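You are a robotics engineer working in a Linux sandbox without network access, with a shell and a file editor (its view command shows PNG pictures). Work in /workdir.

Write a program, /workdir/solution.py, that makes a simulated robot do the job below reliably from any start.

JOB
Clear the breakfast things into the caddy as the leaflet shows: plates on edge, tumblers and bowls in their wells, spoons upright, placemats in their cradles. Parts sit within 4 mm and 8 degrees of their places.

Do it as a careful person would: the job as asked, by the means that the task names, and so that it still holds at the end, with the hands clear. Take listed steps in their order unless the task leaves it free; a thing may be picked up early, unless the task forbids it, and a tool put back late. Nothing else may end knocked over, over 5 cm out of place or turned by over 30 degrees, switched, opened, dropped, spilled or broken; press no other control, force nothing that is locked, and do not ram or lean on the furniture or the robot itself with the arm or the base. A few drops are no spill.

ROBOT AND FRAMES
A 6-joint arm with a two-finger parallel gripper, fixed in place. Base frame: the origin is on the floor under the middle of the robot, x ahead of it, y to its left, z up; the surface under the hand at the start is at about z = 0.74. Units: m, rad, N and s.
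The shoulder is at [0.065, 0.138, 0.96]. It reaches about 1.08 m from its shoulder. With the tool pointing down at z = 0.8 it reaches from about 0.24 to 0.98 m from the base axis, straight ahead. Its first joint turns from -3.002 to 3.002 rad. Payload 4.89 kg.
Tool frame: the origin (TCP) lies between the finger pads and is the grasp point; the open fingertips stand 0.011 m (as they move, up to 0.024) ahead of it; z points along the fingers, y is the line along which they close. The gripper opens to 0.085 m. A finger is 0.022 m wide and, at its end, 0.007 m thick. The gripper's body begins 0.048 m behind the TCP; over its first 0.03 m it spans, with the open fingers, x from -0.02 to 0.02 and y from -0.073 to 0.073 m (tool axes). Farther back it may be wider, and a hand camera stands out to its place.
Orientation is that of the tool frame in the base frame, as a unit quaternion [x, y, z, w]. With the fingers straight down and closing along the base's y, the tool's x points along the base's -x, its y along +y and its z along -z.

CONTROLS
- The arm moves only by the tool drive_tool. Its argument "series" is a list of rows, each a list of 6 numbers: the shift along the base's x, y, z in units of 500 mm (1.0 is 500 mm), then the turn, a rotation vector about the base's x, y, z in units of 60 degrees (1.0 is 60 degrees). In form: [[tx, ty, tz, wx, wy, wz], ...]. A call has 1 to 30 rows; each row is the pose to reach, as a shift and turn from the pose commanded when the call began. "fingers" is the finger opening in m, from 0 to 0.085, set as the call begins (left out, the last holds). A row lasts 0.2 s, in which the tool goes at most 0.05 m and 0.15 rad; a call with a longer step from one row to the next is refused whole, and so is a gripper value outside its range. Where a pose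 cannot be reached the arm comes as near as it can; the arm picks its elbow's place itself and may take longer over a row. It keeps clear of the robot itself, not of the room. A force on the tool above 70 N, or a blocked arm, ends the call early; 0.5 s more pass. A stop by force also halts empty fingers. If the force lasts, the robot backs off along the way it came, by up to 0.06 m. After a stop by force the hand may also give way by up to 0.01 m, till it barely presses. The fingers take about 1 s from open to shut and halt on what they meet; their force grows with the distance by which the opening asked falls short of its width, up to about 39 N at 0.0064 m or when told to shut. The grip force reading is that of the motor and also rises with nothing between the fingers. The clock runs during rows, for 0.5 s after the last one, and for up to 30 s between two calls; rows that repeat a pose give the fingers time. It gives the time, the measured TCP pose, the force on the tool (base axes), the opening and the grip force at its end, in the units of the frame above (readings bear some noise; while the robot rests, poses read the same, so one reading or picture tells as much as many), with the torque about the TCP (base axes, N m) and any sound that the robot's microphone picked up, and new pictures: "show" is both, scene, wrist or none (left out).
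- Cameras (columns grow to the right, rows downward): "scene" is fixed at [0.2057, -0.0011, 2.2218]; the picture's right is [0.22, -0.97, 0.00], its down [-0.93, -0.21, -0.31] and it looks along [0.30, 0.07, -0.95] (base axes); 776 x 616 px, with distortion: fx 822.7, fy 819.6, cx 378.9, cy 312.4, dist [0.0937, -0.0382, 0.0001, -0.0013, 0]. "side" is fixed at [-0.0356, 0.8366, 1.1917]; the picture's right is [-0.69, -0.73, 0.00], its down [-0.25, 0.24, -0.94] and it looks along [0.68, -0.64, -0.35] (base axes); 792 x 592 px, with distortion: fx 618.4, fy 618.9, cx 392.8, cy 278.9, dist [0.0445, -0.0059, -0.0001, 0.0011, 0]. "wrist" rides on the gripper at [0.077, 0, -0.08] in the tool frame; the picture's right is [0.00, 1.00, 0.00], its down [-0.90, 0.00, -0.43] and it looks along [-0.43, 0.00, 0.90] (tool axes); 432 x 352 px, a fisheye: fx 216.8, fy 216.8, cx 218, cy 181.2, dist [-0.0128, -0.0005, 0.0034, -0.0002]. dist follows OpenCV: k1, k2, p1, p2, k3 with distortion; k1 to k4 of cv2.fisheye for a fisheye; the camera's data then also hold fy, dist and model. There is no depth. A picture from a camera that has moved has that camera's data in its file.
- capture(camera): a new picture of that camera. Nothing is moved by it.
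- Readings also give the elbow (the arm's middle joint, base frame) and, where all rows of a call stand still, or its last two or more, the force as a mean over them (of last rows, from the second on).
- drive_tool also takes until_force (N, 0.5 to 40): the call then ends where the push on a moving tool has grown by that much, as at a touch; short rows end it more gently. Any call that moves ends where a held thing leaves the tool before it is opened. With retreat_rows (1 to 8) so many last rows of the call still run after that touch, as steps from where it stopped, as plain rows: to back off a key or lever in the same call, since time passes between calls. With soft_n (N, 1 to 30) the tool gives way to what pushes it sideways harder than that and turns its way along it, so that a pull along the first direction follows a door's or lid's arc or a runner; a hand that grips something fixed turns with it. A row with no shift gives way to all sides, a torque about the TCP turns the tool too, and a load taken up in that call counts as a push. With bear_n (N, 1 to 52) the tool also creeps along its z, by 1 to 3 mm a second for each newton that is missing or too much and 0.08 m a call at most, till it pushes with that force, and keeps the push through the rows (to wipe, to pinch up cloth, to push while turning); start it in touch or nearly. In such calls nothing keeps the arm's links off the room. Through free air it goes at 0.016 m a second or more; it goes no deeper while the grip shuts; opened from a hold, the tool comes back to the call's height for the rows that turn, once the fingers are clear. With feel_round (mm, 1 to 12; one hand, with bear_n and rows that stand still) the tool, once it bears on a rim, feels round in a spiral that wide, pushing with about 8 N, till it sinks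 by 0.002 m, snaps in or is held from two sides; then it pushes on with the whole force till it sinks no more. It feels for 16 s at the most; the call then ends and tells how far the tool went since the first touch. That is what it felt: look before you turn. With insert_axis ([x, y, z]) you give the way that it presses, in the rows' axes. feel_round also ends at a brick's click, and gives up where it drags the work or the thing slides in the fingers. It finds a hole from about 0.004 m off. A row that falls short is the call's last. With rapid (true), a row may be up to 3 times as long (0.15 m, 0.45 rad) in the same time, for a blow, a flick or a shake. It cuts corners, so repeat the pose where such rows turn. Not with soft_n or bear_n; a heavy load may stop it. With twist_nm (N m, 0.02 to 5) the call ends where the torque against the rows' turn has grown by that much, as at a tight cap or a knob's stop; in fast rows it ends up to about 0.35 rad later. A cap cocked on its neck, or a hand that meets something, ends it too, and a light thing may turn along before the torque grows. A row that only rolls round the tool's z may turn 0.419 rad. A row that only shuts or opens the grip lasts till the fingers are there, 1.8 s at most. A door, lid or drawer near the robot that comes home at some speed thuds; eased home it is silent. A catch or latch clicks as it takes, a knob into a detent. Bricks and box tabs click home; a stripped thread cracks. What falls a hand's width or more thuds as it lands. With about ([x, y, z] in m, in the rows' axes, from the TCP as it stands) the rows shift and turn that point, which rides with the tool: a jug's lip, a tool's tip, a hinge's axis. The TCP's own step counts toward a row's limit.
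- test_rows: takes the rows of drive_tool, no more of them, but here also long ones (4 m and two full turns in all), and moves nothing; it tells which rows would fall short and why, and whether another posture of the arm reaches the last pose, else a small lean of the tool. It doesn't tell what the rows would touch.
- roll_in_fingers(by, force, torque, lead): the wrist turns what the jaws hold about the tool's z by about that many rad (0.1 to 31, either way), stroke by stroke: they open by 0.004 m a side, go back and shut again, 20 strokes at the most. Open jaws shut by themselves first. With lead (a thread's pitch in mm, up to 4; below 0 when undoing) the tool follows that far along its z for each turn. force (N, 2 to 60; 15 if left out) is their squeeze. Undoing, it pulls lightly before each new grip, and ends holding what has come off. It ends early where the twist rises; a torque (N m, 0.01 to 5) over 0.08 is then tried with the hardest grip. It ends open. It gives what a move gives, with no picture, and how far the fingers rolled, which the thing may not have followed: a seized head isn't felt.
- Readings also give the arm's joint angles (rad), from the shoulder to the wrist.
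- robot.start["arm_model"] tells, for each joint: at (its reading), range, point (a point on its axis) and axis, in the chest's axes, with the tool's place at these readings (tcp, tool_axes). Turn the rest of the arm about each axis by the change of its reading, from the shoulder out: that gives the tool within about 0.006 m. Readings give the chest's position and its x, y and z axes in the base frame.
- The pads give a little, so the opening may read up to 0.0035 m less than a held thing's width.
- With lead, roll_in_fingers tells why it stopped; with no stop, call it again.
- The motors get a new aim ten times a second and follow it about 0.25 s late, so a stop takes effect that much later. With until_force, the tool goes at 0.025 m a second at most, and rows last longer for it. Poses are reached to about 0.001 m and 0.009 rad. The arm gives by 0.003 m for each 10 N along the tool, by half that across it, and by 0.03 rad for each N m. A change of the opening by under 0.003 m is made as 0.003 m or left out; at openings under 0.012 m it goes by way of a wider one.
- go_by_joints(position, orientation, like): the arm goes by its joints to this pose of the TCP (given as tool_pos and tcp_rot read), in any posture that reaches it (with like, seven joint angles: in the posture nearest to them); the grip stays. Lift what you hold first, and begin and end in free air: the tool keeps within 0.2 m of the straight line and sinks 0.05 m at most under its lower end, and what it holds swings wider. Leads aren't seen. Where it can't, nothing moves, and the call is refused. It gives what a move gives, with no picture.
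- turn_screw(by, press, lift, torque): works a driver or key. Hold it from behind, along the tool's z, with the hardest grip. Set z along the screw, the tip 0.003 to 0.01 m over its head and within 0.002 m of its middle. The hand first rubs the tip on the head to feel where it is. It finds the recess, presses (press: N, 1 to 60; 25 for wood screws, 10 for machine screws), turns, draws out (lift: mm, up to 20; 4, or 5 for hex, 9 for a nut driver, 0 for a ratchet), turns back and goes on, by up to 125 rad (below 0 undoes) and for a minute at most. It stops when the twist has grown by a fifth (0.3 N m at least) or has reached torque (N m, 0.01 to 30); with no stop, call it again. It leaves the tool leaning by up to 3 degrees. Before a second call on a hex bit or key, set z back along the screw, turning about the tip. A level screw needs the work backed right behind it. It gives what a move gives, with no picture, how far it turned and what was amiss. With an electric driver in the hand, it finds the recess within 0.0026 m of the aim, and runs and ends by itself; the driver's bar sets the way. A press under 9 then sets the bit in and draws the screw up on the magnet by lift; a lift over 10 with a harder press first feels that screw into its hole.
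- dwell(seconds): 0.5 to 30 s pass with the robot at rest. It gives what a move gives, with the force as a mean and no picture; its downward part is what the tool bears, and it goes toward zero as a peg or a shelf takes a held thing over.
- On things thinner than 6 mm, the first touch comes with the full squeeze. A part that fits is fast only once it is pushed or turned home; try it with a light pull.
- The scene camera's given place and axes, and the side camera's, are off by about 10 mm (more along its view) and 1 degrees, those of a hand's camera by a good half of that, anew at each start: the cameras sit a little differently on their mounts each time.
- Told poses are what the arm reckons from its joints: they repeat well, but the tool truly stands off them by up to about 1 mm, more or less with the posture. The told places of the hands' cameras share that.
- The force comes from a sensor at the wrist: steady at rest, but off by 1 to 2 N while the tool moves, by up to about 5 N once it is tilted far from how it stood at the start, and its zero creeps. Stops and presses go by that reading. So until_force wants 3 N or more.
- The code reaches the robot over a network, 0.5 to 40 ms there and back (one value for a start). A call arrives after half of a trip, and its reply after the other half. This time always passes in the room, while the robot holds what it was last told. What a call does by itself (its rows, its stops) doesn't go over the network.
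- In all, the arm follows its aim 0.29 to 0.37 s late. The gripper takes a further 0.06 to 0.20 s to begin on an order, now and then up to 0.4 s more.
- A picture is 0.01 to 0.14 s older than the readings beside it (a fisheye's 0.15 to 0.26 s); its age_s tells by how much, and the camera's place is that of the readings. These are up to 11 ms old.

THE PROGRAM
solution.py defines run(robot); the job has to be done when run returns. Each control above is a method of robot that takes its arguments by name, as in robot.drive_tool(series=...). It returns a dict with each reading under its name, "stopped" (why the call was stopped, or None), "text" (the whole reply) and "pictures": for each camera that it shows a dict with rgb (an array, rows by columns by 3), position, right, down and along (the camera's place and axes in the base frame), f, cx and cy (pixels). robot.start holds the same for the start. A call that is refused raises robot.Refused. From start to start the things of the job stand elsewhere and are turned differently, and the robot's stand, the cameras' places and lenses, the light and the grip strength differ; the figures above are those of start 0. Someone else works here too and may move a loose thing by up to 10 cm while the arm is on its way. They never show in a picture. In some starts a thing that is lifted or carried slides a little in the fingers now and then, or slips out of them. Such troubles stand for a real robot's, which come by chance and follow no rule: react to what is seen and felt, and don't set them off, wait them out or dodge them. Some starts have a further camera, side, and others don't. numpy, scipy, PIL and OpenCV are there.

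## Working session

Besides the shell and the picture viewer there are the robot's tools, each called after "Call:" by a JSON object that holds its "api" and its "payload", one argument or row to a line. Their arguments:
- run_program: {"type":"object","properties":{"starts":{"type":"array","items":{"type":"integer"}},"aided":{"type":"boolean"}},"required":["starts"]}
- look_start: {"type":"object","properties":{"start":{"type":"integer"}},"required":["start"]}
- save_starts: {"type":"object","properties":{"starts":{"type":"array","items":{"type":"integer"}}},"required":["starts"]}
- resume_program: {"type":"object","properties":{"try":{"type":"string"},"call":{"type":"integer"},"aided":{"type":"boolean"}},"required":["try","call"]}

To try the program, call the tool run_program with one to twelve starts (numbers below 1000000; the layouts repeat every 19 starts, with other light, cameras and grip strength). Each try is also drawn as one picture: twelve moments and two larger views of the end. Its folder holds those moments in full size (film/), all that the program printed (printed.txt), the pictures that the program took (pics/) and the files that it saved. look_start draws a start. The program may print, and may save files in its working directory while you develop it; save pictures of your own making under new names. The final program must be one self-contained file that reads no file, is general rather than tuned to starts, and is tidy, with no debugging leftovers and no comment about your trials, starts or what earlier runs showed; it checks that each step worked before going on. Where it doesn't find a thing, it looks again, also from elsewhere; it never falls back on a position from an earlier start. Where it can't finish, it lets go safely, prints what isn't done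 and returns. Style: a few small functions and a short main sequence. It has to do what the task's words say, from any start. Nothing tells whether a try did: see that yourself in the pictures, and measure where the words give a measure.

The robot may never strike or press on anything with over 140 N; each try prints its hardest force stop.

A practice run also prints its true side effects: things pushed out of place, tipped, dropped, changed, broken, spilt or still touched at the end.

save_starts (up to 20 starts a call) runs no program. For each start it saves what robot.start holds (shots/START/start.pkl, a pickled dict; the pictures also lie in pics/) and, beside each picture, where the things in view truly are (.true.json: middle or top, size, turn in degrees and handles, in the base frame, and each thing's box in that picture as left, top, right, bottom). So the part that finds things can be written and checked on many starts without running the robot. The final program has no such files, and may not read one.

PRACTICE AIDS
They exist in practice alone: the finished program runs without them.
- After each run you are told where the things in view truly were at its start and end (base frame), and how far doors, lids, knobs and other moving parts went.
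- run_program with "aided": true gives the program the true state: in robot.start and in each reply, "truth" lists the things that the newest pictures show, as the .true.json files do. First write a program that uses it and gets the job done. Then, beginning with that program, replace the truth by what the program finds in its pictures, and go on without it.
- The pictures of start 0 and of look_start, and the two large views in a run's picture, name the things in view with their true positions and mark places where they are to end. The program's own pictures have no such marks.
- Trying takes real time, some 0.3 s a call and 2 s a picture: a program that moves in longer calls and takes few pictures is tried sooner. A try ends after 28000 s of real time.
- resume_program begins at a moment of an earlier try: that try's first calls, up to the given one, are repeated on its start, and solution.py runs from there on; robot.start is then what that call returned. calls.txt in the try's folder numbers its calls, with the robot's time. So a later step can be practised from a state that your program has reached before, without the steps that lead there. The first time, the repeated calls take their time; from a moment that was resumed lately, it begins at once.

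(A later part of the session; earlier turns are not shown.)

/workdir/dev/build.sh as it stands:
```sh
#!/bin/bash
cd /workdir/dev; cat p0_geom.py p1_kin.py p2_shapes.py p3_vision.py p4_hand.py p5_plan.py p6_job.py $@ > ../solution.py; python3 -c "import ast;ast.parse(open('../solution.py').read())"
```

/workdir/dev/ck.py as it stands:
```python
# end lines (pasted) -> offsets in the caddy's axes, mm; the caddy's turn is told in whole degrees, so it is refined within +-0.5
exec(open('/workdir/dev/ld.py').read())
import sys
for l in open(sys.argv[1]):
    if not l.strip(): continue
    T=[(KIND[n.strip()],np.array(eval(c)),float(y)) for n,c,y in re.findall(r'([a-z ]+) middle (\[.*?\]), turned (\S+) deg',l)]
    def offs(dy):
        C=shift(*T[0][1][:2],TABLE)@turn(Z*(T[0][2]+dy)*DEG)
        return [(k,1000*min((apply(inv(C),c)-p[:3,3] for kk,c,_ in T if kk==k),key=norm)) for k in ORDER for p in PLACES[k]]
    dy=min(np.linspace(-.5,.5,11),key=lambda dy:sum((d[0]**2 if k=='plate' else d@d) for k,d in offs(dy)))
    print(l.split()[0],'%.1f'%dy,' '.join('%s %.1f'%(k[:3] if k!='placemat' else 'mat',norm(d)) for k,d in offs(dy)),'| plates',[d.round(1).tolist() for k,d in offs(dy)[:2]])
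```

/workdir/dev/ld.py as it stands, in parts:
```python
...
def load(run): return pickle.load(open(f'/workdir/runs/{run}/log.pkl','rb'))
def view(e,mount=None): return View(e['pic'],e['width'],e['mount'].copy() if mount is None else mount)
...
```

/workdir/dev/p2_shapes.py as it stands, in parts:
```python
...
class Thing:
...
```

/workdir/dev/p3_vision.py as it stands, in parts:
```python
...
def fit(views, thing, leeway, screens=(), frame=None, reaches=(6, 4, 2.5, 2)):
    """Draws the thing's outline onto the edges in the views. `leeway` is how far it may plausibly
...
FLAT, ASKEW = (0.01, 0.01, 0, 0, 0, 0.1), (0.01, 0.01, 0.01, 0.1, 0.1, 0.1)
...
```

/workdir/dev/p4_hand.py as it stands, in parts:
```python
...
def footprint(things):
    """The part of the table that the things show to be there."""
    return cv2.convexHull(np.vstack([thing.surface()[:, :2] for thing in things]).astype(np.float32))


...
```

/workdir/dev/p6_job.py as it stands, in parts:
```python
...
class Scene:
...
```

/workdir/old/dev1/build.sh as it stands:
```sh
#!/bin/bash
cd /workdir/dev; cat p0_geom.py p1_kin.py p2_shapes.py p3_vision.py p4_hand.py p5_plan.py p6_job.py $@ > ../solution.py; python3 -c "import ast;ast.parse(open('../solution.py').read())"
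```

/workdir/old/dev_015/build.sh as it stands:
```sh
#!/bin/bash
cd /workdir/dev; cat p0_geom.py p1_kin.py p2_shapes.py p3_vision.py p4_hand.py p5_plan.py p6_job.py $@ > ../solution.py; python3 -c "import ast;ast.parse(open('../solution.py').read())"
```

View /workdir/runs/034_start209/film.png

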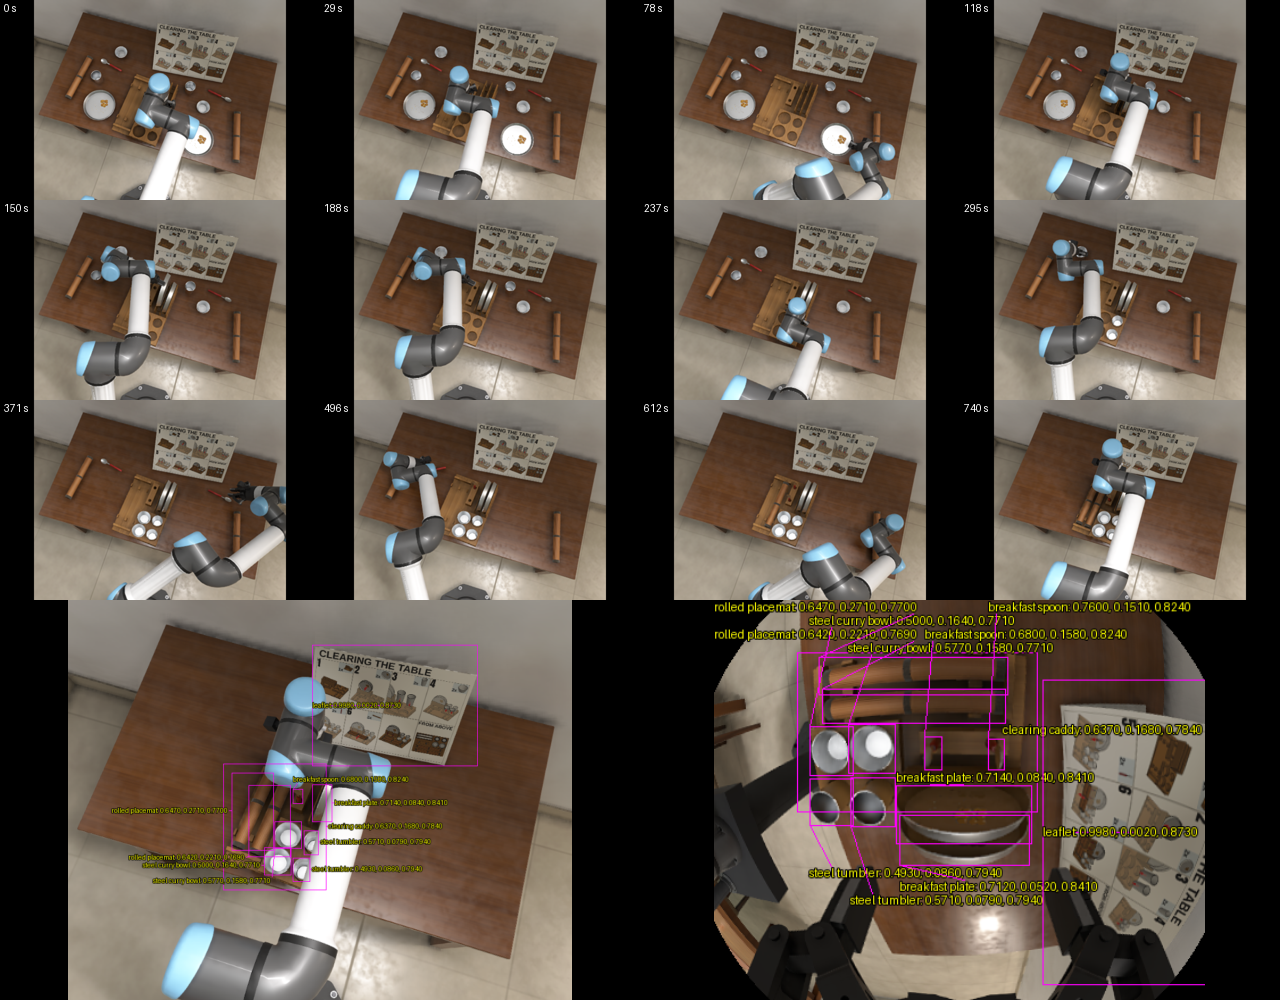

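```bash
cd /workdir; sed -n '/== spoon/,$p' runs/033_start209/trace.txt | cut -c1-200 | head -120; cat dev/t24.py; cat dev/r190.py
```

```text
== spoon from [ 0.835 -0.217  0.746] to [0.759 0.152 0.824] opening 0.022  t=366 cpu=39
    [pic 45 call 166 grasp]
  fit grasp spoon n1 share 0.78 sight 0.92 moved [ 0.2 -0.6  0. ] 0.3deg err [ 0.4 -1.8  0. ]
    [pic 46 call 171 check_grip]
  fit check_grip spoon n1 share 0.88 sight 0.43 moved [-0.1 -0.6  0. ] 0.1deg err [-0.1  0.3 -0.3]
    [call 172] stopped in row 7: the held thing left the tool; the commanded pose is  F=[-1.3, -0.3, -0.8] w=0.0
Looking again: stopped in row 7: the held thing left the tool; the commanded pose is now the measured one
    [pic 47 call 178 tour]
    [pic 48 call 180 tour]
    [pic 49 call 182 tour]
    [pic 50 call 184 tour]
  fit update caddy n2 share 0.50 sight 0.37 moved [-0.4 -0.6  0. ] 0.0deg err [ 1.4 -0.5  0. ]
  fit update placemat n2 share 0.73 sight 1.26 moved [ 3.4  1.2 -0. ] 0.0deg err [-0.3 -0.7 -0.5]
  fit update plate n4 share 0.39 sight 2.72 moved [-1.1  1.4  0.1] 0.2deg err [ 0.6 -1.2 -0.9]
  fit update plate n4 share 0.68 sight 1.79 moved [-0.3 -1.7 -0.1] 0.1deg err [ 0.6  0.3 -0.8]
  fit update tumbler n2 share 0.89 sight 0.31 moved [ 1.7 -0.1  0. ] 0.0deg err [-0.8 -0.2 -0.3]
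  fit update tumbler n1 share 0.00 sight 0.00 moved [0. 0. 0.] 0.0deg err [ 1.4 -0.1 -0.3]
  fit update bowl n2 share 0.00 sight 0.02 moved [0. 0. 0.] 0.0deg err [ 1.5 -0.5  0.2]
  fit update bowl n1 share 0.00 sight 0.00 moved [0. 0. 0.] 0.0deg err [1.  0.5 0.2]
  cand spoon 0.94(0.89 s4.0 [ 0.798 -0.135  0.746] t89) 0.85(0.90 s4.0 [ 0.798 -0.135  0.745] t89) 0.72(0.67 s4.0 [ 0.805 -0.075  0.746] t89) 0.63(0.68 s4.0 [ 0.805 -0.075  0.745] t89) 0.47(0.47 s1.3 
== spoon from [ 0.798 -0.135  0.746] to [0.759 0.151 0.824] opening 0.022  t=417 cpu=48
    [pic 51 call 190 grasp]
  fit grasp spoon n1 share 0.90 sight 0.93 moved [ 0.5 -0.3  0. ] 0.2deg err [-0.4 -0.7  0. ]
    [pic 52 call 195 check_grip]
  fit check_grip spoon n1 share 0.84 sight 0.40 moved [-0.3 -1.1  0. ] 0.2deg err [ 0.2 -0.  -0.9]
    [call 196] stopped in row 13: the held thing left the tool; the commanded pose is F=[-0.8, 0.3, 0.3] w=0.0
Looking again: stopped in row 13: the held thing left the tool; the commanded pose is now the measured one
    [pic 53 call 202 tour]
    [pic 54 call 204 tour]
    [pic 55 call 206 tour]
    [pic 56 call 208 tour]
  fit update caddy n2 share 0.70 sight 0.47 moved [ 0.4 -0.   0. ] 0.0deg err [ 1.1 -0.4  0. ]
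  fit update plate n4 share 0.45 sight 2.24 moved [-3.3  3.1  0.1] 0.0deg err [ 2.5 -2.7 -1. ]
  fit update plate n4 share 0.40 sight 1.90 moved [ 0.5 -1.6 -0.1] 0.2deg err [-0.5  0.2 -0.8]
  fit update tumbler n2 share 0.74 sight 0.27 moved [0.6 1.4 0. ] 0.0deg err [-1.8 -1.5 -0.3]
  fit update tumbler n1 share 0.00 sight 0.00 moved [0. 0. 0.] 0.0deg err [ 1.1 -0.  -0.3]
  fit update bowl n2 share 1.00 sight 0.56 moved [ 2.6 -0.6  0. ] 0.0deg err [-1.4  0.1  0.2]
  fit update bowl n1 share 0.00 sight 0.00 moved [0. 0. 0.] 0.0deg err [0.7 0.5 0.2]
  cand spoon 0.95(0.90 s2.4 [0.837 0.445 0.746] t89) 0.83(0.78 s3.4 [ 0.892 -0.04   0.746] t89) 0.75(0.70 s2.8 [0.892 0.021 0.746] t89) 0.74(0.79 s3.3 [ 0.892 -0.04   0.745] t88) 0.72(0.67 s2.8 [0.822
== spoon from [0.836 0.448 0.746] to [0.81  0.42  0.746] opening 0.022  t=476 cpu=68
    [pic 57 call 213 grasp]
  fit grasp spoon n1 share 0.53 sight 1.00 moved [-0.6  1.6 -0. ] 0.3deg err [ 2.4 -2.2  0. ]
    [pic 58 call 218 check_grip]
  fit check_grip spoon n1 share 0.49 sight 0.48 moved [-0.9 -2.4  0. ] 0.2deg err [0.8 1.  0. ]
    [pic 59 call 220 check_grip]
  fit check_grip spoon n1 share 0.56 sight 0.49 moved [0.5 0.3 0. ] 0.4deg err [-0.6  0.7 -0.4]
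  feel short 1.8 deliver
    [pic 60 call 226 transfer]
  fit transfer spoon n1 share 0.54 sight 0.94 moved [-0.2 -0.3 -0. ] 1.2deg err [0.2 1.3 0. ]
  misfit 67.99 [ -27.8 -271.9  -78.3]
== spoon from [0.81  0.42  0.746] to [0.759 0.151 0.824] opening 0.022  t=533 cpu=79
    [pic 61 call 231 grasp]
  fit grasp spoon n1 share 0.94 sight 0.92 moved [-0.8  1.4  0. ] 1.2deg err [ 1.  -0.1  0. ]
    [pic 62 call 236 check_grip]
  fit check_grip spoon n1 share 0.84 sight 0.44 moved [-0.4  0.5 -0. ] 0.0deg err [ 0.9 -0.9 -0.4]
    [pic 63 call 239 check_grip]
  fit check_grip spoon n1 share 0.83 sight 0.42 moved [-0.1 -0.1 -1.5] 0.1deg err [ 1.1 -0.9  1. ]
    [pic 64 call 245 transfer]
  fit transfer spoon n1 share 0.95 sight 1.00 moved [ 1.8 -0.9 -0. ] 1.9deg err [-0.2 -0.   0.7]
  misfit 0.00 [0. 0. 0.]
    [pic 65 call 255 square]
    [pic 66 call 257 square]
  fit square spoon n2 share 0.74 sight 2.00 moved [-0.1  1.  -0. ] 1.0deg err [ 0.6 -0.9  0.7]
== placemat from [0.704 0.598 0.757] to [0.64  0.222 0.769] opening 0.055  t=614 cpu=90
    [pic 67 call 262 grasp]
  fit grasp placemat n1 share 0.92 sight 0.92 moved [2.8 0.4 0. ] 0.1deg err [ 1.7 -1.1 -0.5]
    [pic 68 call 267 check_grip]
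  fit check_grip placemat n1 share 0.80 sight 0.62 moved [ 0.4  0.3 -0.2] 0.1deg err [ 1.5 -1.1 -0.6]
    [pic 69 call 270 check_grip]
  fit check_grip placemat n1 share 0.60 sight 0.62 moved [0.1 0.3 0.2] 0.1deg err [ 1.4 -1.2 -0.4]
    [call 273] stopped in row 3: the force on the tool changed by as much as was aske F=[-1.5, 0.5, 0.4] w=0.0348
  feel short 2.6 deliver
    [pic 70 call 276 transfer]
  fit transfer placemat n1 share 0.75 sight 0.88 moved [ 0.9 -0.5  0. ] 0.1deg err [ 0.7 -1.6 -0.3]
  misfit 0.46 [-0.9  0.4  0. ]
== placemat from [ 0.628 -0.356  0.757] to [0.645 0.274 0.769] opening 0.055  t=663 cpu=92
    [pic 71 call 281 grasp]
  fit grasp placemat n1 share 0.87 sight 0.93 moved [-0.6 -0.2  0. ] 0.2deg err [ 0.3 -0.6 -0.5]
    [pic 72 call 286 check_grip]
  fit check_grip placemat n1 share 0.81 sight 0.53 moved [-0.8  0.5  1.2] 0.1deg err [ 1.1 -0.6 -1.2]
    [pic 73 call 290 check_grip]
  fit check_grip placemat n1 share 0.79 sight 0.56 moved [-0.1 -0.1 -2.8] 1.7deg err [ 1.5 -1.4 -0.6]
    [call 293] stopped in row 2: the force on the tool changed by as much as was aske F=[-1.1, 0.1, 0.2] w=0.0348
  feel short 3.1 deliver
    [pic 74 call 296 transfer]
  fit transfer placemat n1 share 0.79 sight 0.90 moved [0.7 0.2 0. ] 0.1deg err [ 0.6 -1.  -0.3]
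  misfit 0.33 [-0.7 -0.3  0. ]
    [pic 75 call 299 tour]
    [pic 76 call 301 tour]
    [pic 77 call 303 tour]
    [pic 78 call 305 tour]
  fit update caddy n4 share 0.70 sight 2.10 moved [-0.   0.7 -0. ] 0.2deg err [ 1.1 -1.2  0. ]
  fit update plate n4 share 0.40 sight 2.29 moved [2.1 0.4 0. ] 0.2deg err [ 0.8 -3.7 -1. ]
  fit update plate n4 share 0.61 sight 3.04 moved [ 0.2 -1.5 -0.1] 0.0deg err [ 0.  -0.4 -0.8]
  fit update tumbler n4 share 0.99 sight 3.79 moved [-1.7 -1.7 -0. ] 6.2deg err [ 0.2 -0.7 -0.3]
  fit update tumbler n4 share 0.66 sight 4.00 moved [ 0.2 -0.9 -0. ] 1.9deg err [ 1.1 -0.3 -0.3]
  fit update bowl n4 share 0.95 sight 4.00 moved [-2.  -0.1 -0. ] 0.1deg err [ 0.6 -0.7  0.2]
  fit update bowl n4 share 0.95 sight 3.88 moved [ 0.3 -0.5 -0. ] 0.1deg err [ 0.4 -0.1  0.2]
  fit update spoon n1 share 0.85 sight 0.37 moved [1.8 1.7 0. ] 2.5deg err [-1.3 -2.8  0. ]
  fit update spoon n4 share 0.90 sight 3.75 moved [ 0.5  0.  -0. ] 0.3deg err [ 0.2 -1.3 -0.3]
  fit update placemat n4 share 0.69 sight 4.00 moved [-1.4 -0.7 -0. ] 0.2deg err [ 2.  -1.6 -0.3]
  fit update placemat n4 share 0.63 sight 4.00 moved [-1.3 -0.7 -0. ] 0.3deg err [ 1.5 -1.  -0.3]
    [pic 79 call 308 tour]
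    [pic 80 call 310 tour]
  fit gauge_plates plate n2 share 0.51 sight 1.40 moved [2.6 0.3 0. ] 0.0deg err [ 0.3 -3.6 -1. ]
  fit gauge_plates plate n2 share 0.58 sight 1.76 moved [0.2 0.7 0. ] 0.1deg err [-0.1 -2.6 -0.9]
  gauged [array([ 0.7, -3.7,  0.2]), array([ 0. , -1.9,  0.1])]
    [pic 81 call 312 tour]
    [pic 82 call 314 tour]
    [pic 83 call 316 tour]
    [pic 84 call 318 tour]
  fit update caddy n4 share 0.68 sight 2.19 moved [ 0.2  0.  -0. ] 0.0deg err [ 0.9 -1.2  0. ]
  fit update plate n4 share 0.38 sight 2.29 moved [-0.2  0.2  0. ] 0.2deg err [ 0.3 -3.8 -1. ]
  fit update plate n4 share 0.60 sight 2.99 moved [ 0.  -2.2 -0.1] 0.0deg err [-0.2 -0.5 -0.8]
  fit update tumbler n4 share 1.00 sight 3.79 moved [-0.3  0.3 -0. ] 4.1deg err [ 0.4 -1.1 -0.3]
  fit update tumbler n4 share 0.69 sight 4.00 moved [-0.2  0.4 -0. ] 2.4deg err [ 1.2 -0.8 -0.3]
  fit update bowl n4 share 0.96 sight 4.00 moved [-0.3  0.1 -0. ] 0.0deg err [ 0.8 -0.8  0.2]
  fit update bowl n4 share 0.95 sight 3.85 moved [-0.1  0.3 -0. ] 2.3deg err [ 0.4 -0.5  0.2]
  fit update spoon n1 share 0.78 sight 0.36 moved [ 0.1 -1.8  0. ] 0.1deg err [-1.4 -1.   0. ]
  fit update spoon n4 share 0.91 sight 3.73 moved [-0.   0.2 -0. ] 0.5deg err [ 0.1 -1.5 -0.3]
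exec(open('/workdir/dev/ld.py').read())
log=load('033_start209'); e=log[57]; K=[Thing(k,p) for k,p in log[62]['known']]
print([(k.kind,k.pose[:3,3].round(3).tolist()) for k in K if k.kind in('spoon',)])
V=[view(x,log[-1]['mount'].copy()) for x in log[:10]]; K[1]=fit(V,K[1],FLAT,[K[0]])
K=[Thing(k,p) for k,p in log[-1]['known']][:1]+[K[1]]+[Thing(k,p) for k,p in log[-1]['known']][2:]
sp=[k for k in K if k.kind=='spoon' and k.resting][0]; O=[k for k in K if k is not sp and k.kind!='placemat']
print('gap',distance([K[1]],sp.core()).round(4)*1000)
area=footprint([Thing(k,p) for k,p in log[10]['known']])
for d in (0.003,0,-0.002,-0.004,-0.006):
    s=Thing('spoon',shift(*-d*K[1].pose[:3,1])@sp.pose); t=time.time()
    plan=fetching_plan(s,area,O,O,[])
    print(d,ease(s,O),None if plan is None else (plan[1],(s.pose@plan[0]@plan[2])[:3,2].round(2),plan[3][:3,3]),round(time.time()-t,1))


def run(robot):
    hand = Hand(robot)
    print(robot.start["text"])
    C = shift(0.636, 0.168, TABLE) @ turn(Z * 175 * DEG)
    things = [Thing("caddy", C), Thing("leaflet", shift(.998, .002, TABLE) @ turn(-Z * 85 * DEG)), Thing("plate", C @ PLACES["plate"][0] @ PLATE_LEAN)]
    f = robot.drive_tool
    class P:
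        Refused = robot.Refused
        def drive_tool(s, **k):
            r = f(**k); print(np.round(k["series"][:3], 3).tolist()); print(r["text"]); return r
    hand.robot = P()
    try:
        hand.travel(C @ shift(-0.085, 0.0904 + 0.05 - 0.077, 0.1018 + 0.135) @ turn(-Z * 90 * DEG) @ DOWN, things)
    except Setback as s:
        print(s)
```

```bash
cd /workdir; sed -n '194,212p' runs/033_start209/calls.txt | cut -c1-160; cd dev; cat > mk209.py <<'EOF'
exec(open('/workdir/dev/ld.py').read())
log=load('033_start209')
K=[(k,p) for k,p in log[56]['known']]
V=[view(x,log[-1]['mount'].copy()) for x in log[:10]]
K[1]=('leaflet',fit(V,Thing(*K[1]),FLAT,[Thing(*K[0])]).pose)
area=footprint([Thing(k,p) for k,p in log[10]['known']])
print([(k,p[:3,3].round(3).tolist()) for k,p in K])
open('st209.py','w').write(f'''
_K={[(k,p.tolist()) for k,p in K]!r}
def explore(hand):
    hand.mount[:]={log[56]['mount'].tolist()!r}
    T=[Thing(k,np.array(p)) for k,p in _K]
    scene=Scene(T[0],T[1]); scene.things=T[2:]
    hand.area=np.array({area.tolist()!r},np.float32)
    scene.doubt=np.array([0.798,-0.135,0.746])
    return scene
fetch_awkward=lambda *a: True
''')
EOF
python3 mk209.py; ./build.sh st209.py harness.py
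```

```text
194 447.9 s drive_tool
195 448.0 s capture
196 452.4 s drive_tool
197 453.9 s drive_tool
198 455.6 s drive_tool
199 458.7 s drive_tool
200 461.9 s drive_tool
201 464.4 s drive_tool
202 464.4 s capture
203 467.9 s drive_tool
204 467.9 s capture
205 471.6 s drive_tool
206 471.6 s capture
207 475.9 s drive_tool
208 475.9 s capture
209 496.5 s drive_tool
210 500.3 s drive_tool
211 503.2 s drive_tool
212 504.7 s drive_tool
[('caddy', [0.636, 0.168, 0.74]), ('leaflet', [0.997, 0.004, 0.74]), ('spoon', [0.836, 0.448, 0.746]), ('placemat', [0.628, -0.356, 0.757]), ('placemat', [0.704, 0.598, 0.757]), ('plate', [0.711, 0.053, 0.842]), ('plate', [0.714, 0.085, 0.842]), ('tumbler', [0.572, 0.079, 0.794]), ('tumbler', [0.492, 0.086, 0.794]), ('bowl', [0.575, 0.16, 0.771]), ('bowl', [0.499, 0.165, 0.771])]
```

Call:
{"api": "resume_program", "payload": {
  "try": "033_start209",
  "call": 199,
  "aided": true
}}

```text
start 209: the program ran to its end; ended at 833 s after 162 calls; force stops 0; side effects: none; picture: runs/035_start209/film.png
truly, at the start (base frame, m): clearing caddy middle [0.636, 0.168, 0.784], turned 175.0 degrees; breakfast plate middle [0.582, 0.428, 0.75], turned -86.0 degrees; steel curry bowl middle [0.924, 0.411, 0.759], turned 92.0 degrees; steel tumbler middle [0.727, 0.485, 0.782], turned -95.0 degrees; breakfast spoon middle [0.838, 0.447, 0.746], turned 76.0 degrees; rolled placemat middle [0.709, 0.597, 0.757], turned -6.0 degrees; breakfast plate middle [0.551, -0.155, 0.75], turned -119.0 degrees; steel curry bowl middle [0.734, -0.141, 0.759], turned -106.0 degrees; steel tumbler middle [0.816, -0.04, 0.782], turned -40.0 degrees; breakfast spoon middle [0.836, -0.219, 0.746], turned -101.0 degrees; rolled placemat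 middle [0.628, -0.357, 0.757], turned 10.0 degrees
truly, at the end (base frame, m): clearing caddy middle [0.637, 0.168, 0.784], turned 175.0 degrees; breakfast plate middle [0.714, 0.084, 0.841], turned 179.0 degrees; steel curry bowl middle [0.577, 0.159, 0.771], turned 46.0 degrees; steel tumbler middle [0.493, 0.086, 0.794], turned -100.0 degrees; breakfast spoon middle [0.679, 0.157, 0.824], turned -86.0 degrees; rolled placemat middle [0.642, 0.22, 0.769], turned -5.0 degrees; breakfast plate middle [0.711, 0.053, 0.841], turned -178.0 degrees; steel curry bowl middle [0.5, 0.165, 0.771], turned -108.0 degrees; steel tumbler middle [0.571, 0.079, 0.794], turned -41.0 degrees; breakfast spoon middle [0.759, 0.151, 0.824], turned -85.0 degrees; rolled placemat middle [0.646, 0.272, 0.769], turned -5.0 degrees; leaflet middle [0.998, 0.002, 0.873], turned -85.0 degrees
{}
```

```bash
cd /workdir; grep -v "fit update\|\[pic" runs/035_start209/trace.txt | cut -c1-200 | head -60
```

```text
  fit fit_racked plate n4 share 0.34 sight 2.02 moved [-0.5 -0.2 -0. ] 0.1deg err [ 0.2  1.1 -0.8]
  fit fit_racked plate n4 share 0.31 sight 0.92 moved [-0.6 -0.2 -0. ] 0.0deg err [ 0.9 -0.6 -0.8]
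  cand spoon 0.86(0.81 s4.0 [ 0.892 -0.039  0.746] t89) 0.74(0.79 s4.0 [ 0.892 -0.039  0.745] t88) 0.73(0.68 s3.7 [0.892 0.022 0.746] t89) 0.63(0.68 s3.7 [0.892 0.022 0.744] t89) 0.37(0.32 s3.3 [ 0.90
== spoon from [ 0.892 -0.039  0.746] to [ 0.84  -0.12   0.746] opening 0.020  t=476 cpu=11
  fit grasp spoon n1 share 0.71 sight 0.93 moved [ 1.  -0.8  0. ] 0.2deg err [-0.8 -0.9  0. ]
  fit check_grip spoon n1 share 0.82 sight 0.40 moved [ 0.3 -2.1 -0. ] 0.6deg err [-0.3  1.2  1.7]
  fit check_grip spoon n1 share 0.78 sight 0.40 moved [ 0.1 -0.  -0. ] 0.2deg err [-0.8  1.3  1.7]
  fit transfer spoon n1 share 0.81 sight 0.91 moved [-2.5  2.9 -0. ] 0.9deg err [ 1.5 -0.9  0. ]
  misfit 64.90 [-101.   259.6  -78.3]
== spoon from [ 0.837 -0.117  0.746] to [0.759 0.15  0.824] opening 0.022  t=528 cpu=13
  fit grasp spoon n1 share 0.78 sight 0.90 moved [1.1 0.5 0. ] 0.5deg err [ 0.5 -1.4  0. ]
  fit check_grip spoon n1 share 0.60 sight 0.42 moved [-0.1 -0.7 -0. ] 0.1deg err [ 0.5 -1.   0.5]
  fit check_grip spoon n1 share 0.81 sight 0.44 moved [-0.1 -0.  -3.5] 0.2deg err [ 0.4 -0.3  3.3]
  fit transfer spoon n1 share 0.72 sight 1.00 moved [ 0.8 -1.  -0. ] 1.1deg err [-0.   0.7  0.7]
  misfit 0.00 [0. 0. 0.]
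  fit square spoon n2 share 0.62 sight 2.00 moved [ 0.2  1.6 -0. ] 1.4deg err [-0.4 -1.9  0.7]
== spoon from [0.836 0.448 0.746] to [0.81  0.42  0.746] opening 0.022  t=596 cpu=17
  fit grasp spoon n1 share 0.53 sight 1.00 moved [-0.8 -0.4 -0. ] 0.1deg err [ 2.6 -0.2  0. ]
  fit check_grip spoon n1 share 0.54 sight 0.47 moved [-0.5 -0.4 -0. ] 0.1deg err [1.1 0.6 0. ]
  fit check_grip spoon n1 share 0.69 sight 0.48 moved [ 0.5  0.3 -0. ] 0.5deg err [-0.6  0.6  0. ]
  feel short 2.0 deliver
  fit transfer spoon n1 share 0.50 sight 0.94 moved [-1.6  0.1 -0. ] 1.7deg err [ 1.6 -0.1  0. ]
  misfit 68.28 [ -25.8 -273.1  -78.3]
== spoon from [0.808 0.42  0.746] to [0.679 0.157 0.824] opening 0.022  t=638 cpu=19
  fit grasp spoon n1 share 0.93 sight 0.92 moved [0.8 0.7 0. ] 1.7deg err [ 0.7 -0.8  0. ]
  fit check_grip spoon n1 share 0.81 sight 0.43 moved [-0.5  0.7  0. ] 0.0deg err [ 0.6 -0.8 -0.9]
  fit check_grip spoon n1 share 0.72 sight 0.42 moved [-0.1 -0.1 -1.8] 0.1deg err [ 1.2 -1.5  0.8]
  feel short 1.5 deliver
  fit transfer spoon n1 share 0.93 sight 1.00 moved [ 1.9 -1.2 -0. ] 2.1deg err [-1.4  1.   0.7]
  misfit 0.00 [0. 0. 0.]
  fit square spoon n2 share 0.78 sight 2.00 moved [-0.1  0.6 -0. ] 0.8deg err [-0.4 -0.8  0.7]
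== placemat from [0.704 0.598 0.757] to [0.64  0.222 0.769] opening 0.055  t=710 cpu=21
  fit grasp placemat n1 share 0.90 sight 0.92 moved [3.  0.3 0. ] 0.1deg err [ 1.5 -1.  -0.5]
  fit check_grip placemat n1 share 0.82 sight 0.63 moved [-0.8  0.4 -3.5] 2.8deg err [ 1.6 -0.9 -0.1]
  fit check_grip placemat n1 share 0.62 sight 0.63 moved [0.1 0.1 0.4] 0.2deg err [ 0.7 -0.7 -0.1]
  feel short 2.5 deliver
  fit transfer placemat n1 share 0.75 sight 0.88 moved [0.4 0.3 0. ] 0.0deg err [ 1.2 -0.9 -0.3]
  misfit 0.21 [-0.4 -0.3  0. ]
== placemat from [ 0.627 -0.356  0.757] to [0.645 0.273 0.769] opening 0.055  t=749 cpu=23
  fit grasp placemat n1 share 0.89 sight 0.93 moved [0.7 0.  0. ] 0.1deg err [ 0.  -0.6 -0.5]
  fit check_grip placemat n1 share 0.81 sight 0.54 moved [-0.5  0.6  1. ] 0.2deg err [ 0.7 -1.2 -0.7]
  fit check_grip placemat n1 share 0.81 sight 0.54 moved [-0.1  0.2  0.1] 0.2deg err [ 1.7 -0.8 -0.9]
    [call 143] stopped in row 3: the force on the tool changed by as much as was aske F=[-0.8, -0.5, 0.6] w=0.0348
  feel short 3.1 deliver
  fit transfer placemat n1 share 0.80 sight 0.90 moved [ 0.7 -0.3  0. ] 0.0deg err [ 0.4 -1.1 -0.3]
  misfit 0.37 [-0.7  0.3  0. ]
  fit fit_racked plate n4 share 0.45 sight 2.23 moved [-1.3  0.9  0. ] 0.1deg err [ 0.7 -1.1 -0.9]
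  fit fit_racked plate n4 share 0.52 sight 3.17 moved [-0.  -1.5 -0.1] 0.0deg err [-0.  -0.5 -0.8]
  fit fit_racked plate n2 share 0.54 sight 1.29 moved [-1.1  1.8  0.1] 0.0deg err [ 0.5 -2.1 -0.9]
  fit fit_racked plate n2 share 0.79 sight 1.72 moved [ 0.1 -0.7 -0. ] 0.1deg err [-0.1 -1.2 -0.8]
  gauged [array([ 1.1, -0.4,  0. ]), array([ 0. , -1.2,  0.1])]
END t=833 cpu=27
```

View /workdir/runs/035_start209/film.png

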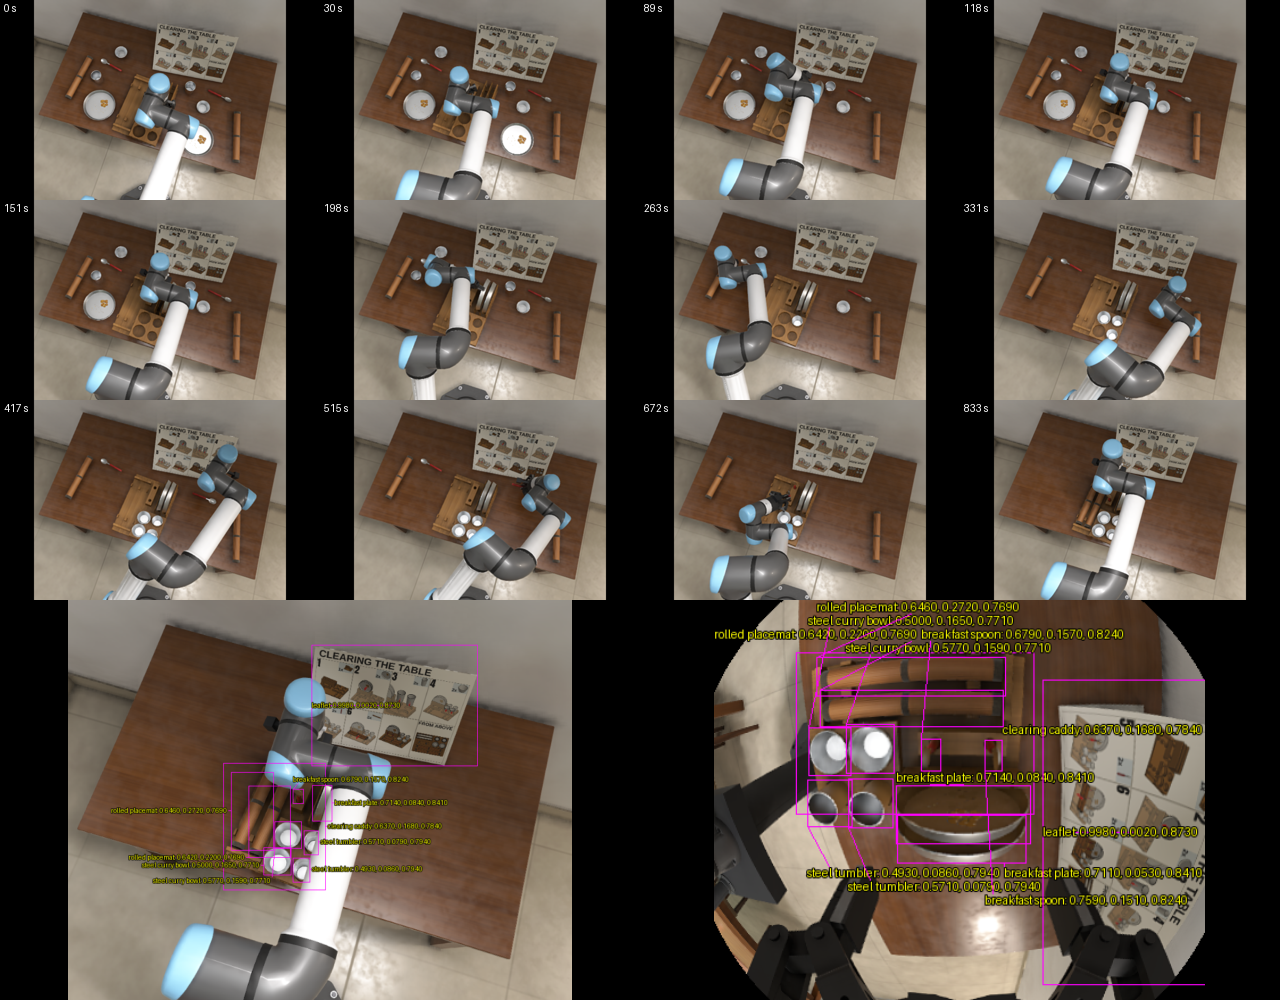

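```bash
cd /workdir/dev; ./build.sh; cd ..; wc -l solution.py; awk 'length>120' solution.py | wc -l; grep -n "truth\|open(\|pickle" solution.py; python3 -m pyflakes solution.py 2>&1 | head; cp solution.py old/solution_036.py; mkdir -p old/src036; cp dev/p[0-6]_*.py old/src036/
```

```text
1131 solution.py
0
python3.13: No module named pyflakes
```

Call:
{"api": "run_program", "payload": {
  "starts": [128,129,130,131,132,133]
}}

```text
start 128: the program ran to its end; ended at 856 s after 395 calls; force stops 0; side effects: none; picture: runs/036_start128/film.png
truly, at the start (base frame, m): clearing caddy middle [0.658, 0.07, 0.784], turned -90.0 degrees; breakfast plate middle [0.557, 0.36, 0.75], turned 90.0 degrees; steel curry bowl middle [0.713, 0.348, 0.759], turned -85.0 degrees; steel tumbler middle [0.903, 0.305, 0.782], turned -118.0 degrees; breakfast spoon middle [0.805, 0.378, 0.746], turned 79.0 degrees; rolled placemat middle [0.663, 0.556, 0.757], turned 0.0 degrees; breakfast plate middle [0.575, -0.235, 0.75], turned -20.0 degrees; steel curry bowl middle [0.735, -0.185, 0.759], turned -90.0 degrees; steel tumbler middle [0.753, -0.293, 0.782], turned -89.0 degrees; breakfast spoon middle [0.825, -0.261, 0.746], turned -88.0 degrees; rolled placemat middle [0.61, -0.408, 0.757], turned 1.0 degrees; leaflet middle [0.98, 0.014, 0.873], turned -94.0 degrees
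truly, at the end (base frame, m): clearing caddy middle [0.658, 0.07, 0.784], turned -90.0 degrees; breakfast plate middle [0.767, 0.155, 0.841], turned 88.0 degrees; steel curry bowl middle [0.674, 0.013, 0.771], turned -86.0 degrees; steel tumbler middle [0.752, 0.011, 0.794], turned -123.0 degrees; breakfast spoon middle [0.665, 0.194, 0.824], turned 9.0 degrees; rolled placemat middle [0.551, 0.07, 0.77], turned -90.0 degrees; breakfast plate middle [0.735, 0.153, 0.841], turned 83.0 degrees; steel curry bowl middle [0.674, -0.066, 0.771], turned -94.0 degrees; steel tumbler middle [0.75, -0.066, 0.794], turned -62.0 degrees; breakfast spoon middle [0.664, 0.115, 0.824], turned -1.0 degrees; rolled placemat middle [0.603, 0.07, 0.769], turned 90.0 degrees; leaflet middle [0.98, 0.014, 0.873], turned -94.0 degrees
Looking again: the bowl has been moved
Looking again: stopped in row 19: the held thing left the tool; the commanded pose is now the measured one

start 129: the program ran to its end; ended at 856 s after 383 calls; force stops 0; side effects: none; picture: runs/036_start129/film.png
truly, at the start (base frame, m): clearing caddy middle [0.707, 0.079, 0.784], turned -95.0 degrees; breakfast plate middle [0.575, 0.375, 0.75], turned -90.0 degrees; steel curry bowl middle [0.729, 0.369, 0.759], turned 46.0 degrees; steel tumbler middle [0.92, 0.229, 0.782], turned -57.0 degrees; breakfast spoon middle [0.889, 0.363, 0.746], turned 91.0 degrees; rolled placemat middle [0.648, 0.539, 0.757], turned -14.0 degrees; breakfast plate middle [0.559, -0.236, 0.75], turned 10.0 degrees; steel curry bowl middle [0.74, -0.194, 0.759], turned -90.0 degrees; steel tumbler middle [0.715, -0.296, 0.782], turned -21.0 degrees; breakfast spoon middle [0.867, -0.228, 0.746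], turned -94.0 degrees; rolled placemat middle [0.612, -0.422, 0.757], turned -12.0 degrees
truly, at the end (base frame, m): clearing caddy middle [0.707, 0.079, 0.784], turned -95.0 degrees; breakfast plate middle [0.823, 0.155, 0.841], turned -97.0 degrees; steel curry bowl middle [0.72, 0.02, 0.771], turned 42.0 degrees; steel tumbler middle [0.797, 0.014, 0.794], turned -94.0 degrees; breakfast spoon middle [0.724, 0.202, 0.824], turned 5.0 degrees; rolled placemat middle [0.602, 0.086, 0.769], turned -95.0 degrees; breakfast plate middle [0.79, 0.157, 0.841], turned -94.0 degrees; steel curry bowl middle [0.713, -0.058, 0.771], turned -96.0 degrees; steel tumbler middle [0.792, -0.064, 0.794], turned -25.0 degrees; breakfast spoon middle [0.717, 0.123, 0.824], turned -6.0 degrees; rolled placemat middle [0.655, 0.083, 0.769], turned 86.0 degrees
Looking again: the spoon did not go in

start 130: the program ran to its end; ended at 673 s after 297 calls; force stops 0; side effects: none; picture: runs/036_start130/film.png
truly, at the start (base frame, m): clearing caddy middle [0.605, 0.122, 0.784], turned -92.0 degrees; breakfast plate middle [0.52, 0.423, 0.75], turned -97.0 degrees; steel curry bowl middle [0.68, 0.37, 0.759], turned -14.0 degrees; steel tumbler middle [0.818, 0.23, 0.782], turned 78.0 degrees; breakfast spoon middle [0.855, 0.383, 0.746], turned 97.0 degrees; rolled placemat middle [0.598, 0.593, 0.757], turned -11.0 degrees; breakfast plate middle [0.514, -0.181, 0.75], turned 83.0 degrees; steel curry bowl middle [0.681, -0.146, 0.759], turned -94.0 degrees; steel tumbler middle [0.669, -0.235, 0.782], turned -89.0 degrees; breakfast spoon middle [0.785, -0.18, 0.746], turned -83.0 degrees; rolled placemat middle [0.604, -0.337, 0.757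], turned -6.0 degrees
truly, at the end (base frame, m): clearing caddy middle [0.605, 0.122, 0.784], turned -92.0 degrees; breakfast plate middle [0.718, 0.204, 0.841], turned -93.0 degrees; steel curry bowl middle [0.62, 0.063, 0.771], turned 29.0 degrees; steel tumbler middle [0.698, 0.061, 0.794], turned 58.0 degrees; breakfast spoon middle [0.616, 0.246, 0.824], turned 7.0 degrees; rolled placemat middle [0.5, 0.125, 0.769], turned -92.0 degrees; breakfast plate middle [0.686, 0.204, 0.841], turned -88.0 degrees; steel curry bowl middle [0.618, -0.015, 0.771], turned -92.0 degrees; steel tumbler middle [0.695, -0.016, 0.794], turned -92.0 degrees; breakfast spoon middle [0.613, 0.166, 0.824], turned 2.0 degrees; rolled placemat middle [0.552, 0.124, 0.769], turned 89.0 degrees

start 131: the program ran to its end; ended at 779 s after 344 calls; force stops 0; side effects: none; picture: runs/036_start131/film.png
truly, at the start (base frame, m): clearing caddy middle [0.626, 0.039, 0.784], turned -169.0 degrees; breakfast plate middle [0.51, 0.325, 0.75], turned -92.0 degrees; steel curry bowl middle [0.681, 0.32, 0.759], turned -85.0 degrees; steel tumbler middle [0.572, 0.549, 0.782], turned 22.0 degrees; breakfast spoon middle [0.826, 0.298, 0.746], turned 62.0 degrees; rolled placemat middle [0.575, 0.462, 0.757], turned 0.0 degrees; breakfast plate middle [0.524, -0.302, 0.75], turned -90.0 degrees; steel curry bowl middle [0.689, -0.204, 0.759], turned -91.0 degrees; steel tumbler middle [0.673, -0.349, 0.782], turned -58.0 degrees; breakfast spoon middle [0.801, -0.312, 0.746], turned -89.0 degrees; rolled placemat middle [0.591, -0.458, 0.757], turned -10.0 degrees
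truly, at the end (base frame, m): clearing caddy middle [0.626, 0.039, 0.784], turned -169.0 degrees; breakfast plate middle [0.729, -0.053, 0.841], turned -160.0 degrees; steel curry bowl middle [0.572, 0.012, 0.771], turned -91.0 degrees; steel tumbler middle [0.586, -0.065, 0.794], turned 19.0 degrees; breakfast spoon middle [0.749, 0.055, 0.824], turned -70.0 degrees; rolled placemat middle [0.607, 0.142, 0.769], turned 11.0 degrees; breakfast plate middle [0.724, -0.021, 0.842], turned 10.0 degrees; steel curry bowl middle [0.496, -0.003, 0.771], turned -96.0 degrees; steel tumbler middle [0.508, -0.08, 0.794], turned -77.0 degrees; breakfast spoon middle [0.67, 0.04, 0.824], turned -68.0 degrees; rolled placemat middle [0.618, 0.091, 0.769], turned 11.0 degrees; leaflet middle [0.945, -0.053, 0.873], turned -88.0 degrees
Looking again: the tumbler did not go in

start 132: the program ran to its end; ended at 826 s after 361 calls; force stops 0; side effects: none; picture: runs/036_start132/film.png
truly, at the start (base frame, m): clearing caddy middle [0.623, 0.131, 0.784], turned -93.0 degrees; breakfast plate middle [0.525, 0.425, 0.75], turned -90.0 degrees; steel curry bowl middle [0.684, 0.414, 0.759], turned -9.0 degrees; steel tumbler middle [0.838, 0.401, 0.782], turned 64.0 degrees; breakfast spoon middle [0.765, 0.435, 0.746], turned 90.0 degrees; rolled placemat middle [0.554, 0.591, 0.757], turned 0.0 degrees; breakfast plate middle [0.525, -0.185, 0.75], turned -20.0 degrees; steel curry bowl middle [0.685, -0.135, 0.759], turned -90.0 degrees; steel tumbler middle [0.693, -0.248, 0.782], turned -86.0 degrees; breakfast spoon middle [0.758, -0.239, 0.746], turned -92.0 degrees; rolled placemat middle [0.598, -0.38, 0.757], turned 12.0 degrees
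truly, at the end (base frame, m): clearing caddy middle [0.623, 0.131, 0.784], turned -93.0 degrees; breakfast plate middle [0.738, 0.211, 0.841], turned -96.0 degrees; steel curry bowl middle [0.636, 0.073, 0.771], turned -13.0 degrees; steel tumbler middle [0.715, 0.069, 0.794], turned 67.0 degrees; breakfast spoon middle [0.637, 0.255, 0.824], turned 9.0 degrees; rolled placemat middle [0.518, 0.139, 0.769], turned 87.0 degrees; breakfast plate middle [0.706, 0.212, 0.841], turned 83.0 degrees; steel curry bowl middle [0.632, -0.006, 0.771], turned -87.0 degrees; steel tumbler middle [0.71, -0.008, 0.794], turned -94.0 degrees; breakfast spoon middle [0.634, 0.175, 0.824], turned 4.0 degrees; rolled placemat middle [0.571, 0.136, 0.769], turned 87.0 degrees
Looking again: stopped in row 17: the held thing left the tool; the commanded pose is now the measured one
Looking again: stopped in row 15: the held thing left the tool; the commanded pose is now the measured one

start 133: the program ran to its end; ended at 643 s after 277 calls; force stops 0; side effects: none; picture: runs/036_start133/film.png
truly, at the start (base frame, m): clearing caddy middle [0.636, 0.168, 0.784], turned 175.0 degrees; breakfast plate middle [0.582, 0.428, 0.75], turned -86.0 degrees; steel curry bowl middle [0.924, 0.411, 0.759], turned 92.0 degrees; steel tumbler middle [0.727, 0.485, 0.782], turned -95.0 degrees; breakfast spoon middle [0.838, 0.447, 0.746], turned 76.0 degrees; rolled placemat middle [0.709, 0.597, 0.757], turned -6.0 degrees; breakfast plate middle [0.551, -0.155, 0.75], turned -119.0 degrees; steel curry bowl middle [0.734, -0.141, 0.759], turned -106.0 degrees; steel tumbler middle [0.816, -0.04, 0.782], turned -40.0 degrees; breakfast spoon middle [0.836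, -0.219, 0.746], turned -101.0 degrees; rolled placemat middle [0.628, -0.357, 0.757], turned 10.0 degrees
truly, at the end (base frame, m): clearing caddy middle [0.637, 0.168, 0.784], turned 175.0 degrees; breakfast plate middle [0.715, 0.084, 0.841], turned -178.0 degrees; steel curry bowl middle [0.577, 0.159, 0.771], turned 43.0 degrees; steel tumbler middle [0.492, 0.086, 0.794], turned -103.0 degrees; breakfast spoon middle [0.68, 0.158, 0.824], turned -85.0 degrees; rolled placemat middle [0.642, 0.221, 0.769], turned -5.0 degrees; breakfast plate middle [0.712, 0.052, 0.841], turned -172.0 degrees; steel curry bowl middle [0.5, 0.164, 0.771], turned -99.0 degrees; steel tumbler middle [0.571, 0.08, 0.794], turned -41.0 degrees; breakfast spoon middle [0.76, 0.151, 0.824], turned -86.0 degrees; rolled placemat middle [0.647, 0.274, 0.769], turned -5.0 degrees; leaflet middle [0.998, 0.002, 0.873], turned -85.0 degrees
```

```bash
cd /workdir; cat > dev/e036.txt <<'EOF'
128 : clearing caddy middle [0.658, 0.07, 0.784], turned -90.0 degrees; breakfast plate middle [0.767, 0.155, 0.841], turned 88.0 degrees; steel curry bowl middle [0.674, 0.013, 0.771], turned -86.0 degrees; steel tumbler middle [0.752, 0.011, 0.794], turned -123.0 degrees; breakfast spoon middle [0.665, 0.194, 0.824], turned 9.0 degrees; rolled placemat middle [0.551, 0.07, 0.77], turned -90.0 degrees; breakfast plate middle [0.735, 0.153, 0.841], turned 83.0 degrees; steel curry bowl middle [0.674, -0.066, 0.771], turned -94.0 degrees; steel tumbler middle [0.75, -0.066, 0.794], turned -62.0 degrees; breakfast spoon middle [0.664, 0.115, 0.824], turned -1.0 degrees; rolled placemat middle [0.603, 0.07, 0.769], turned 90.0 degrees
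129 : clearing caddy middle [0.707, 0.079, 0.784], turned -95.0 degrees; breakfast plate middle [0.823, 0.155, 0.841], turned -97.0 degrees; steel curry bowl middle [0.72, 0.02, 0.771], turned 42.0 degrees; steel tumbler middle [0.797, 0.014, 0.794], turned -94.0 degrees; breakfast spoon middle [0.724, 0.202, 0.824], turned 5.0 degrees; rolled placemat middle [0.602, 0.086, 0.769], turned -95.0 degrees; breakfast plate middle [0.79, 0.157, 0.841], turned -94.0 degrees; steel curry bowl middle [0.713, -0.058, 0.771], turned -96.0 degrees; steel tumbler middle [0.792, -0.064, 0.794], turned -25.0 degrees; breakfast spoon middle [0.717, 0.123, 0.824], turned -6.0 degrees; rolled placemat middle [0.655, 0.083, 0.769], turned 86.0 degrees
130 : clearing caddy middle [0.605, 0.122, 0.784], turned -92.0 degrees; breakfast plate middle [0.718, 0.204, 0.841], turned -93.0 degrees; steel curry bowl middle [0.62, 0.063, 0.771], turned 29.0 degrees; steel tumbler middle [0.698, 0.061, 0.794], turned 58.0 degrees; breakfast spoon middle [0.616, 0.246, 0.824], turned 7.0 degrees; rolled placemat middle [0.5, 0.125, 0.769], turned -92.0 degrees; breakfast plate middle [0.686, 0.204, 0.841], turned -88.0 degrees; steel curry bowl middle [0.618, -0.015, 0.771], turned -92.0 degrees; steel tumbler middle [0.695, -0.016, 0.794], turned -92.0 degrees; breakfast spoon middle [0.613, 0.166, 0.824], turned 2.0 degrees; rolled placemat middle [0.552, 0.124, 0.769], turned 89.0 degrees
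131 : clearing caddy middle [0.626, 0.039, 0.784], turned -169.0 degrees; breakfast plate middle [0.729, -0.053, 0.841], turned -160.0 degrees; steel curry bowl middle [0.572, 0.012, 0.771], turned -91.0 degrees; steel tumbler middle [0.586, -0.065, 0.794], turned 19.0 degrees; breakfast spoon middle [0.749, 0.055, 0.824], turned -70.0 degrees; rolled placemat middle [0.607, 0.142, 0.769], turned 11.0 degrees; breakfast plate middle [0.724, -0.021, 0.842], turned 10.0 degrees; steel curry bowl middle [0.496, -0.003, 0.771], turned -96.0 degrees; steel tumbler middle [0.508, -0.08, 0.794], turned -77.0 degrees; breakfast spoon middle [0.67, 0.04, 0.824], turned -68.0 degrees; rolled placemat middle [0.618, 0.091, 0.769], turned 11.0 degrees
132 : clearing caddy middle [0.623, 0.131, 0.784], turned -93.0 degrees; breakfast plate middle [0.738, 0.211, 0.841], turned -96.0 degrees; steel curry bowl middle [0.636, 0.073, 0.771], turned -13.0 degrees; steel tumbler middle [0.715, 0.069, 0.794], turned 67.0 degrees; breakfast spoon middle [0.637, 0.255, 0.824], turned 9.0 degrees; rolled placemat middle [0.518, 0.139, 0.769], turned 87.0 degrees; breakfast plate middle [0.706, 0.212, 0.841], turned 83.0 degrees; steel curry bowl middle [0.632, -0.006, 0.771], turned -87.0 degrees; steel tumbler middle [0.71, -0.008, 0.794], turned -94.0 degrees; breakfast spoon middle [0.634, 0.175, 0.824], turned 4.0 degrees; rolled placemat middle [0.571, 0.136, 0.769], turned 87.0 degrees
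133 : clearing caddy middle [0.637, 0.168, 0.784], turned 175.0 degrees; breakfast plate middle [0.715, 0.084, 0.841], turned -178.0 degrees; steel curry bowl middle [0.577, 0.159, 0.771], turned 43.0 degrees; steel tumbler middle [0.492, 0.086, 0.794], turned -103.0 degrees; breakfast spoon middle [0.68, 0.158, 0.824], turned -85.0 degrees; rolled placemat middle [0.642, 0.221, 0.769], turned -5.0 degrees; breakfast plate middle [0.712, 0.052, 0.841], turned -172.0 degrees; steel curry bowl middle [0.5, 0.164, 0.771], turned -99.0 degrees; steel tumbler middle [0.571, 0.08, 0.794], turned -41.0 degrees; breakfast spoon middle [0.76, 0.151, 0.824], turned -86.0 degrees; rolled placemat middle [0.647, 0.274, 0.769], turned -5.0 degrees
EOF
python3 dev/ck.py dev/e036.txt; cmp solution.py old/solution_036.py && echo same
```

```text
128 -0.2 pla 2.5 pla 3.0 tum 1.2 tum 1.7 bow 0.6 bow 0.6 spo 0.8 spo 1.4 mat 1.3 mat 1.5 | plates [[-0.4, 2.3, -0.8], [1.7, 2.3, -0.8]]
129 0.5 pla 3.4 pla 2.5 tum 0.9 tum 2.0 bow 1.6 bow 0.8 spo 0.7 spo 0.7 mat 1.7 mat 1.4 | plates [[0.1, 3.3, -0.8], [0.7, 2.2, -0.8]]
130 0.4 pla 4.3 pla 4.4 tum 1.1 tum 0.9 bow 1.3 bow 0.9 spo 0.6 spo 0.5 mat 1.0 mat 0.7 | plates [[-0.1, 4.3, -0.8], [0.8, 4.3, -0.8]]
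131 -0.4 pla 3.2 pla 2.6 tum 1.3 tum 2.0 bow 0.8 bow 1.6 spo 0.7 spo 1.1 mat 2.1 mat 1.0 | plates [[0.7, 3.0, -0.8], [-0.3, 2.6, 0.2]]
132 0.0 pla 4.4 pla 4.3 tum 1.2 tum 2.1 bow 0.3 bow 0.3 spo 0.5 spo 1.6 mat 2.8 mat 2.5 | plates [[-0.9, 4.3, -0.8], [-0.2, 4.2, -0.8]]
133 -0.1 pla 2.6 pla 2.5 tum 0.7 tum 1.1 bow 2.3 bow 0.3 spo 1.2 spo 1.3 mat 0.7 mat 1.0 | plates [[-0.0, 2.5, -0.8], [-0.2, 2.3, -0.8]]
same
```

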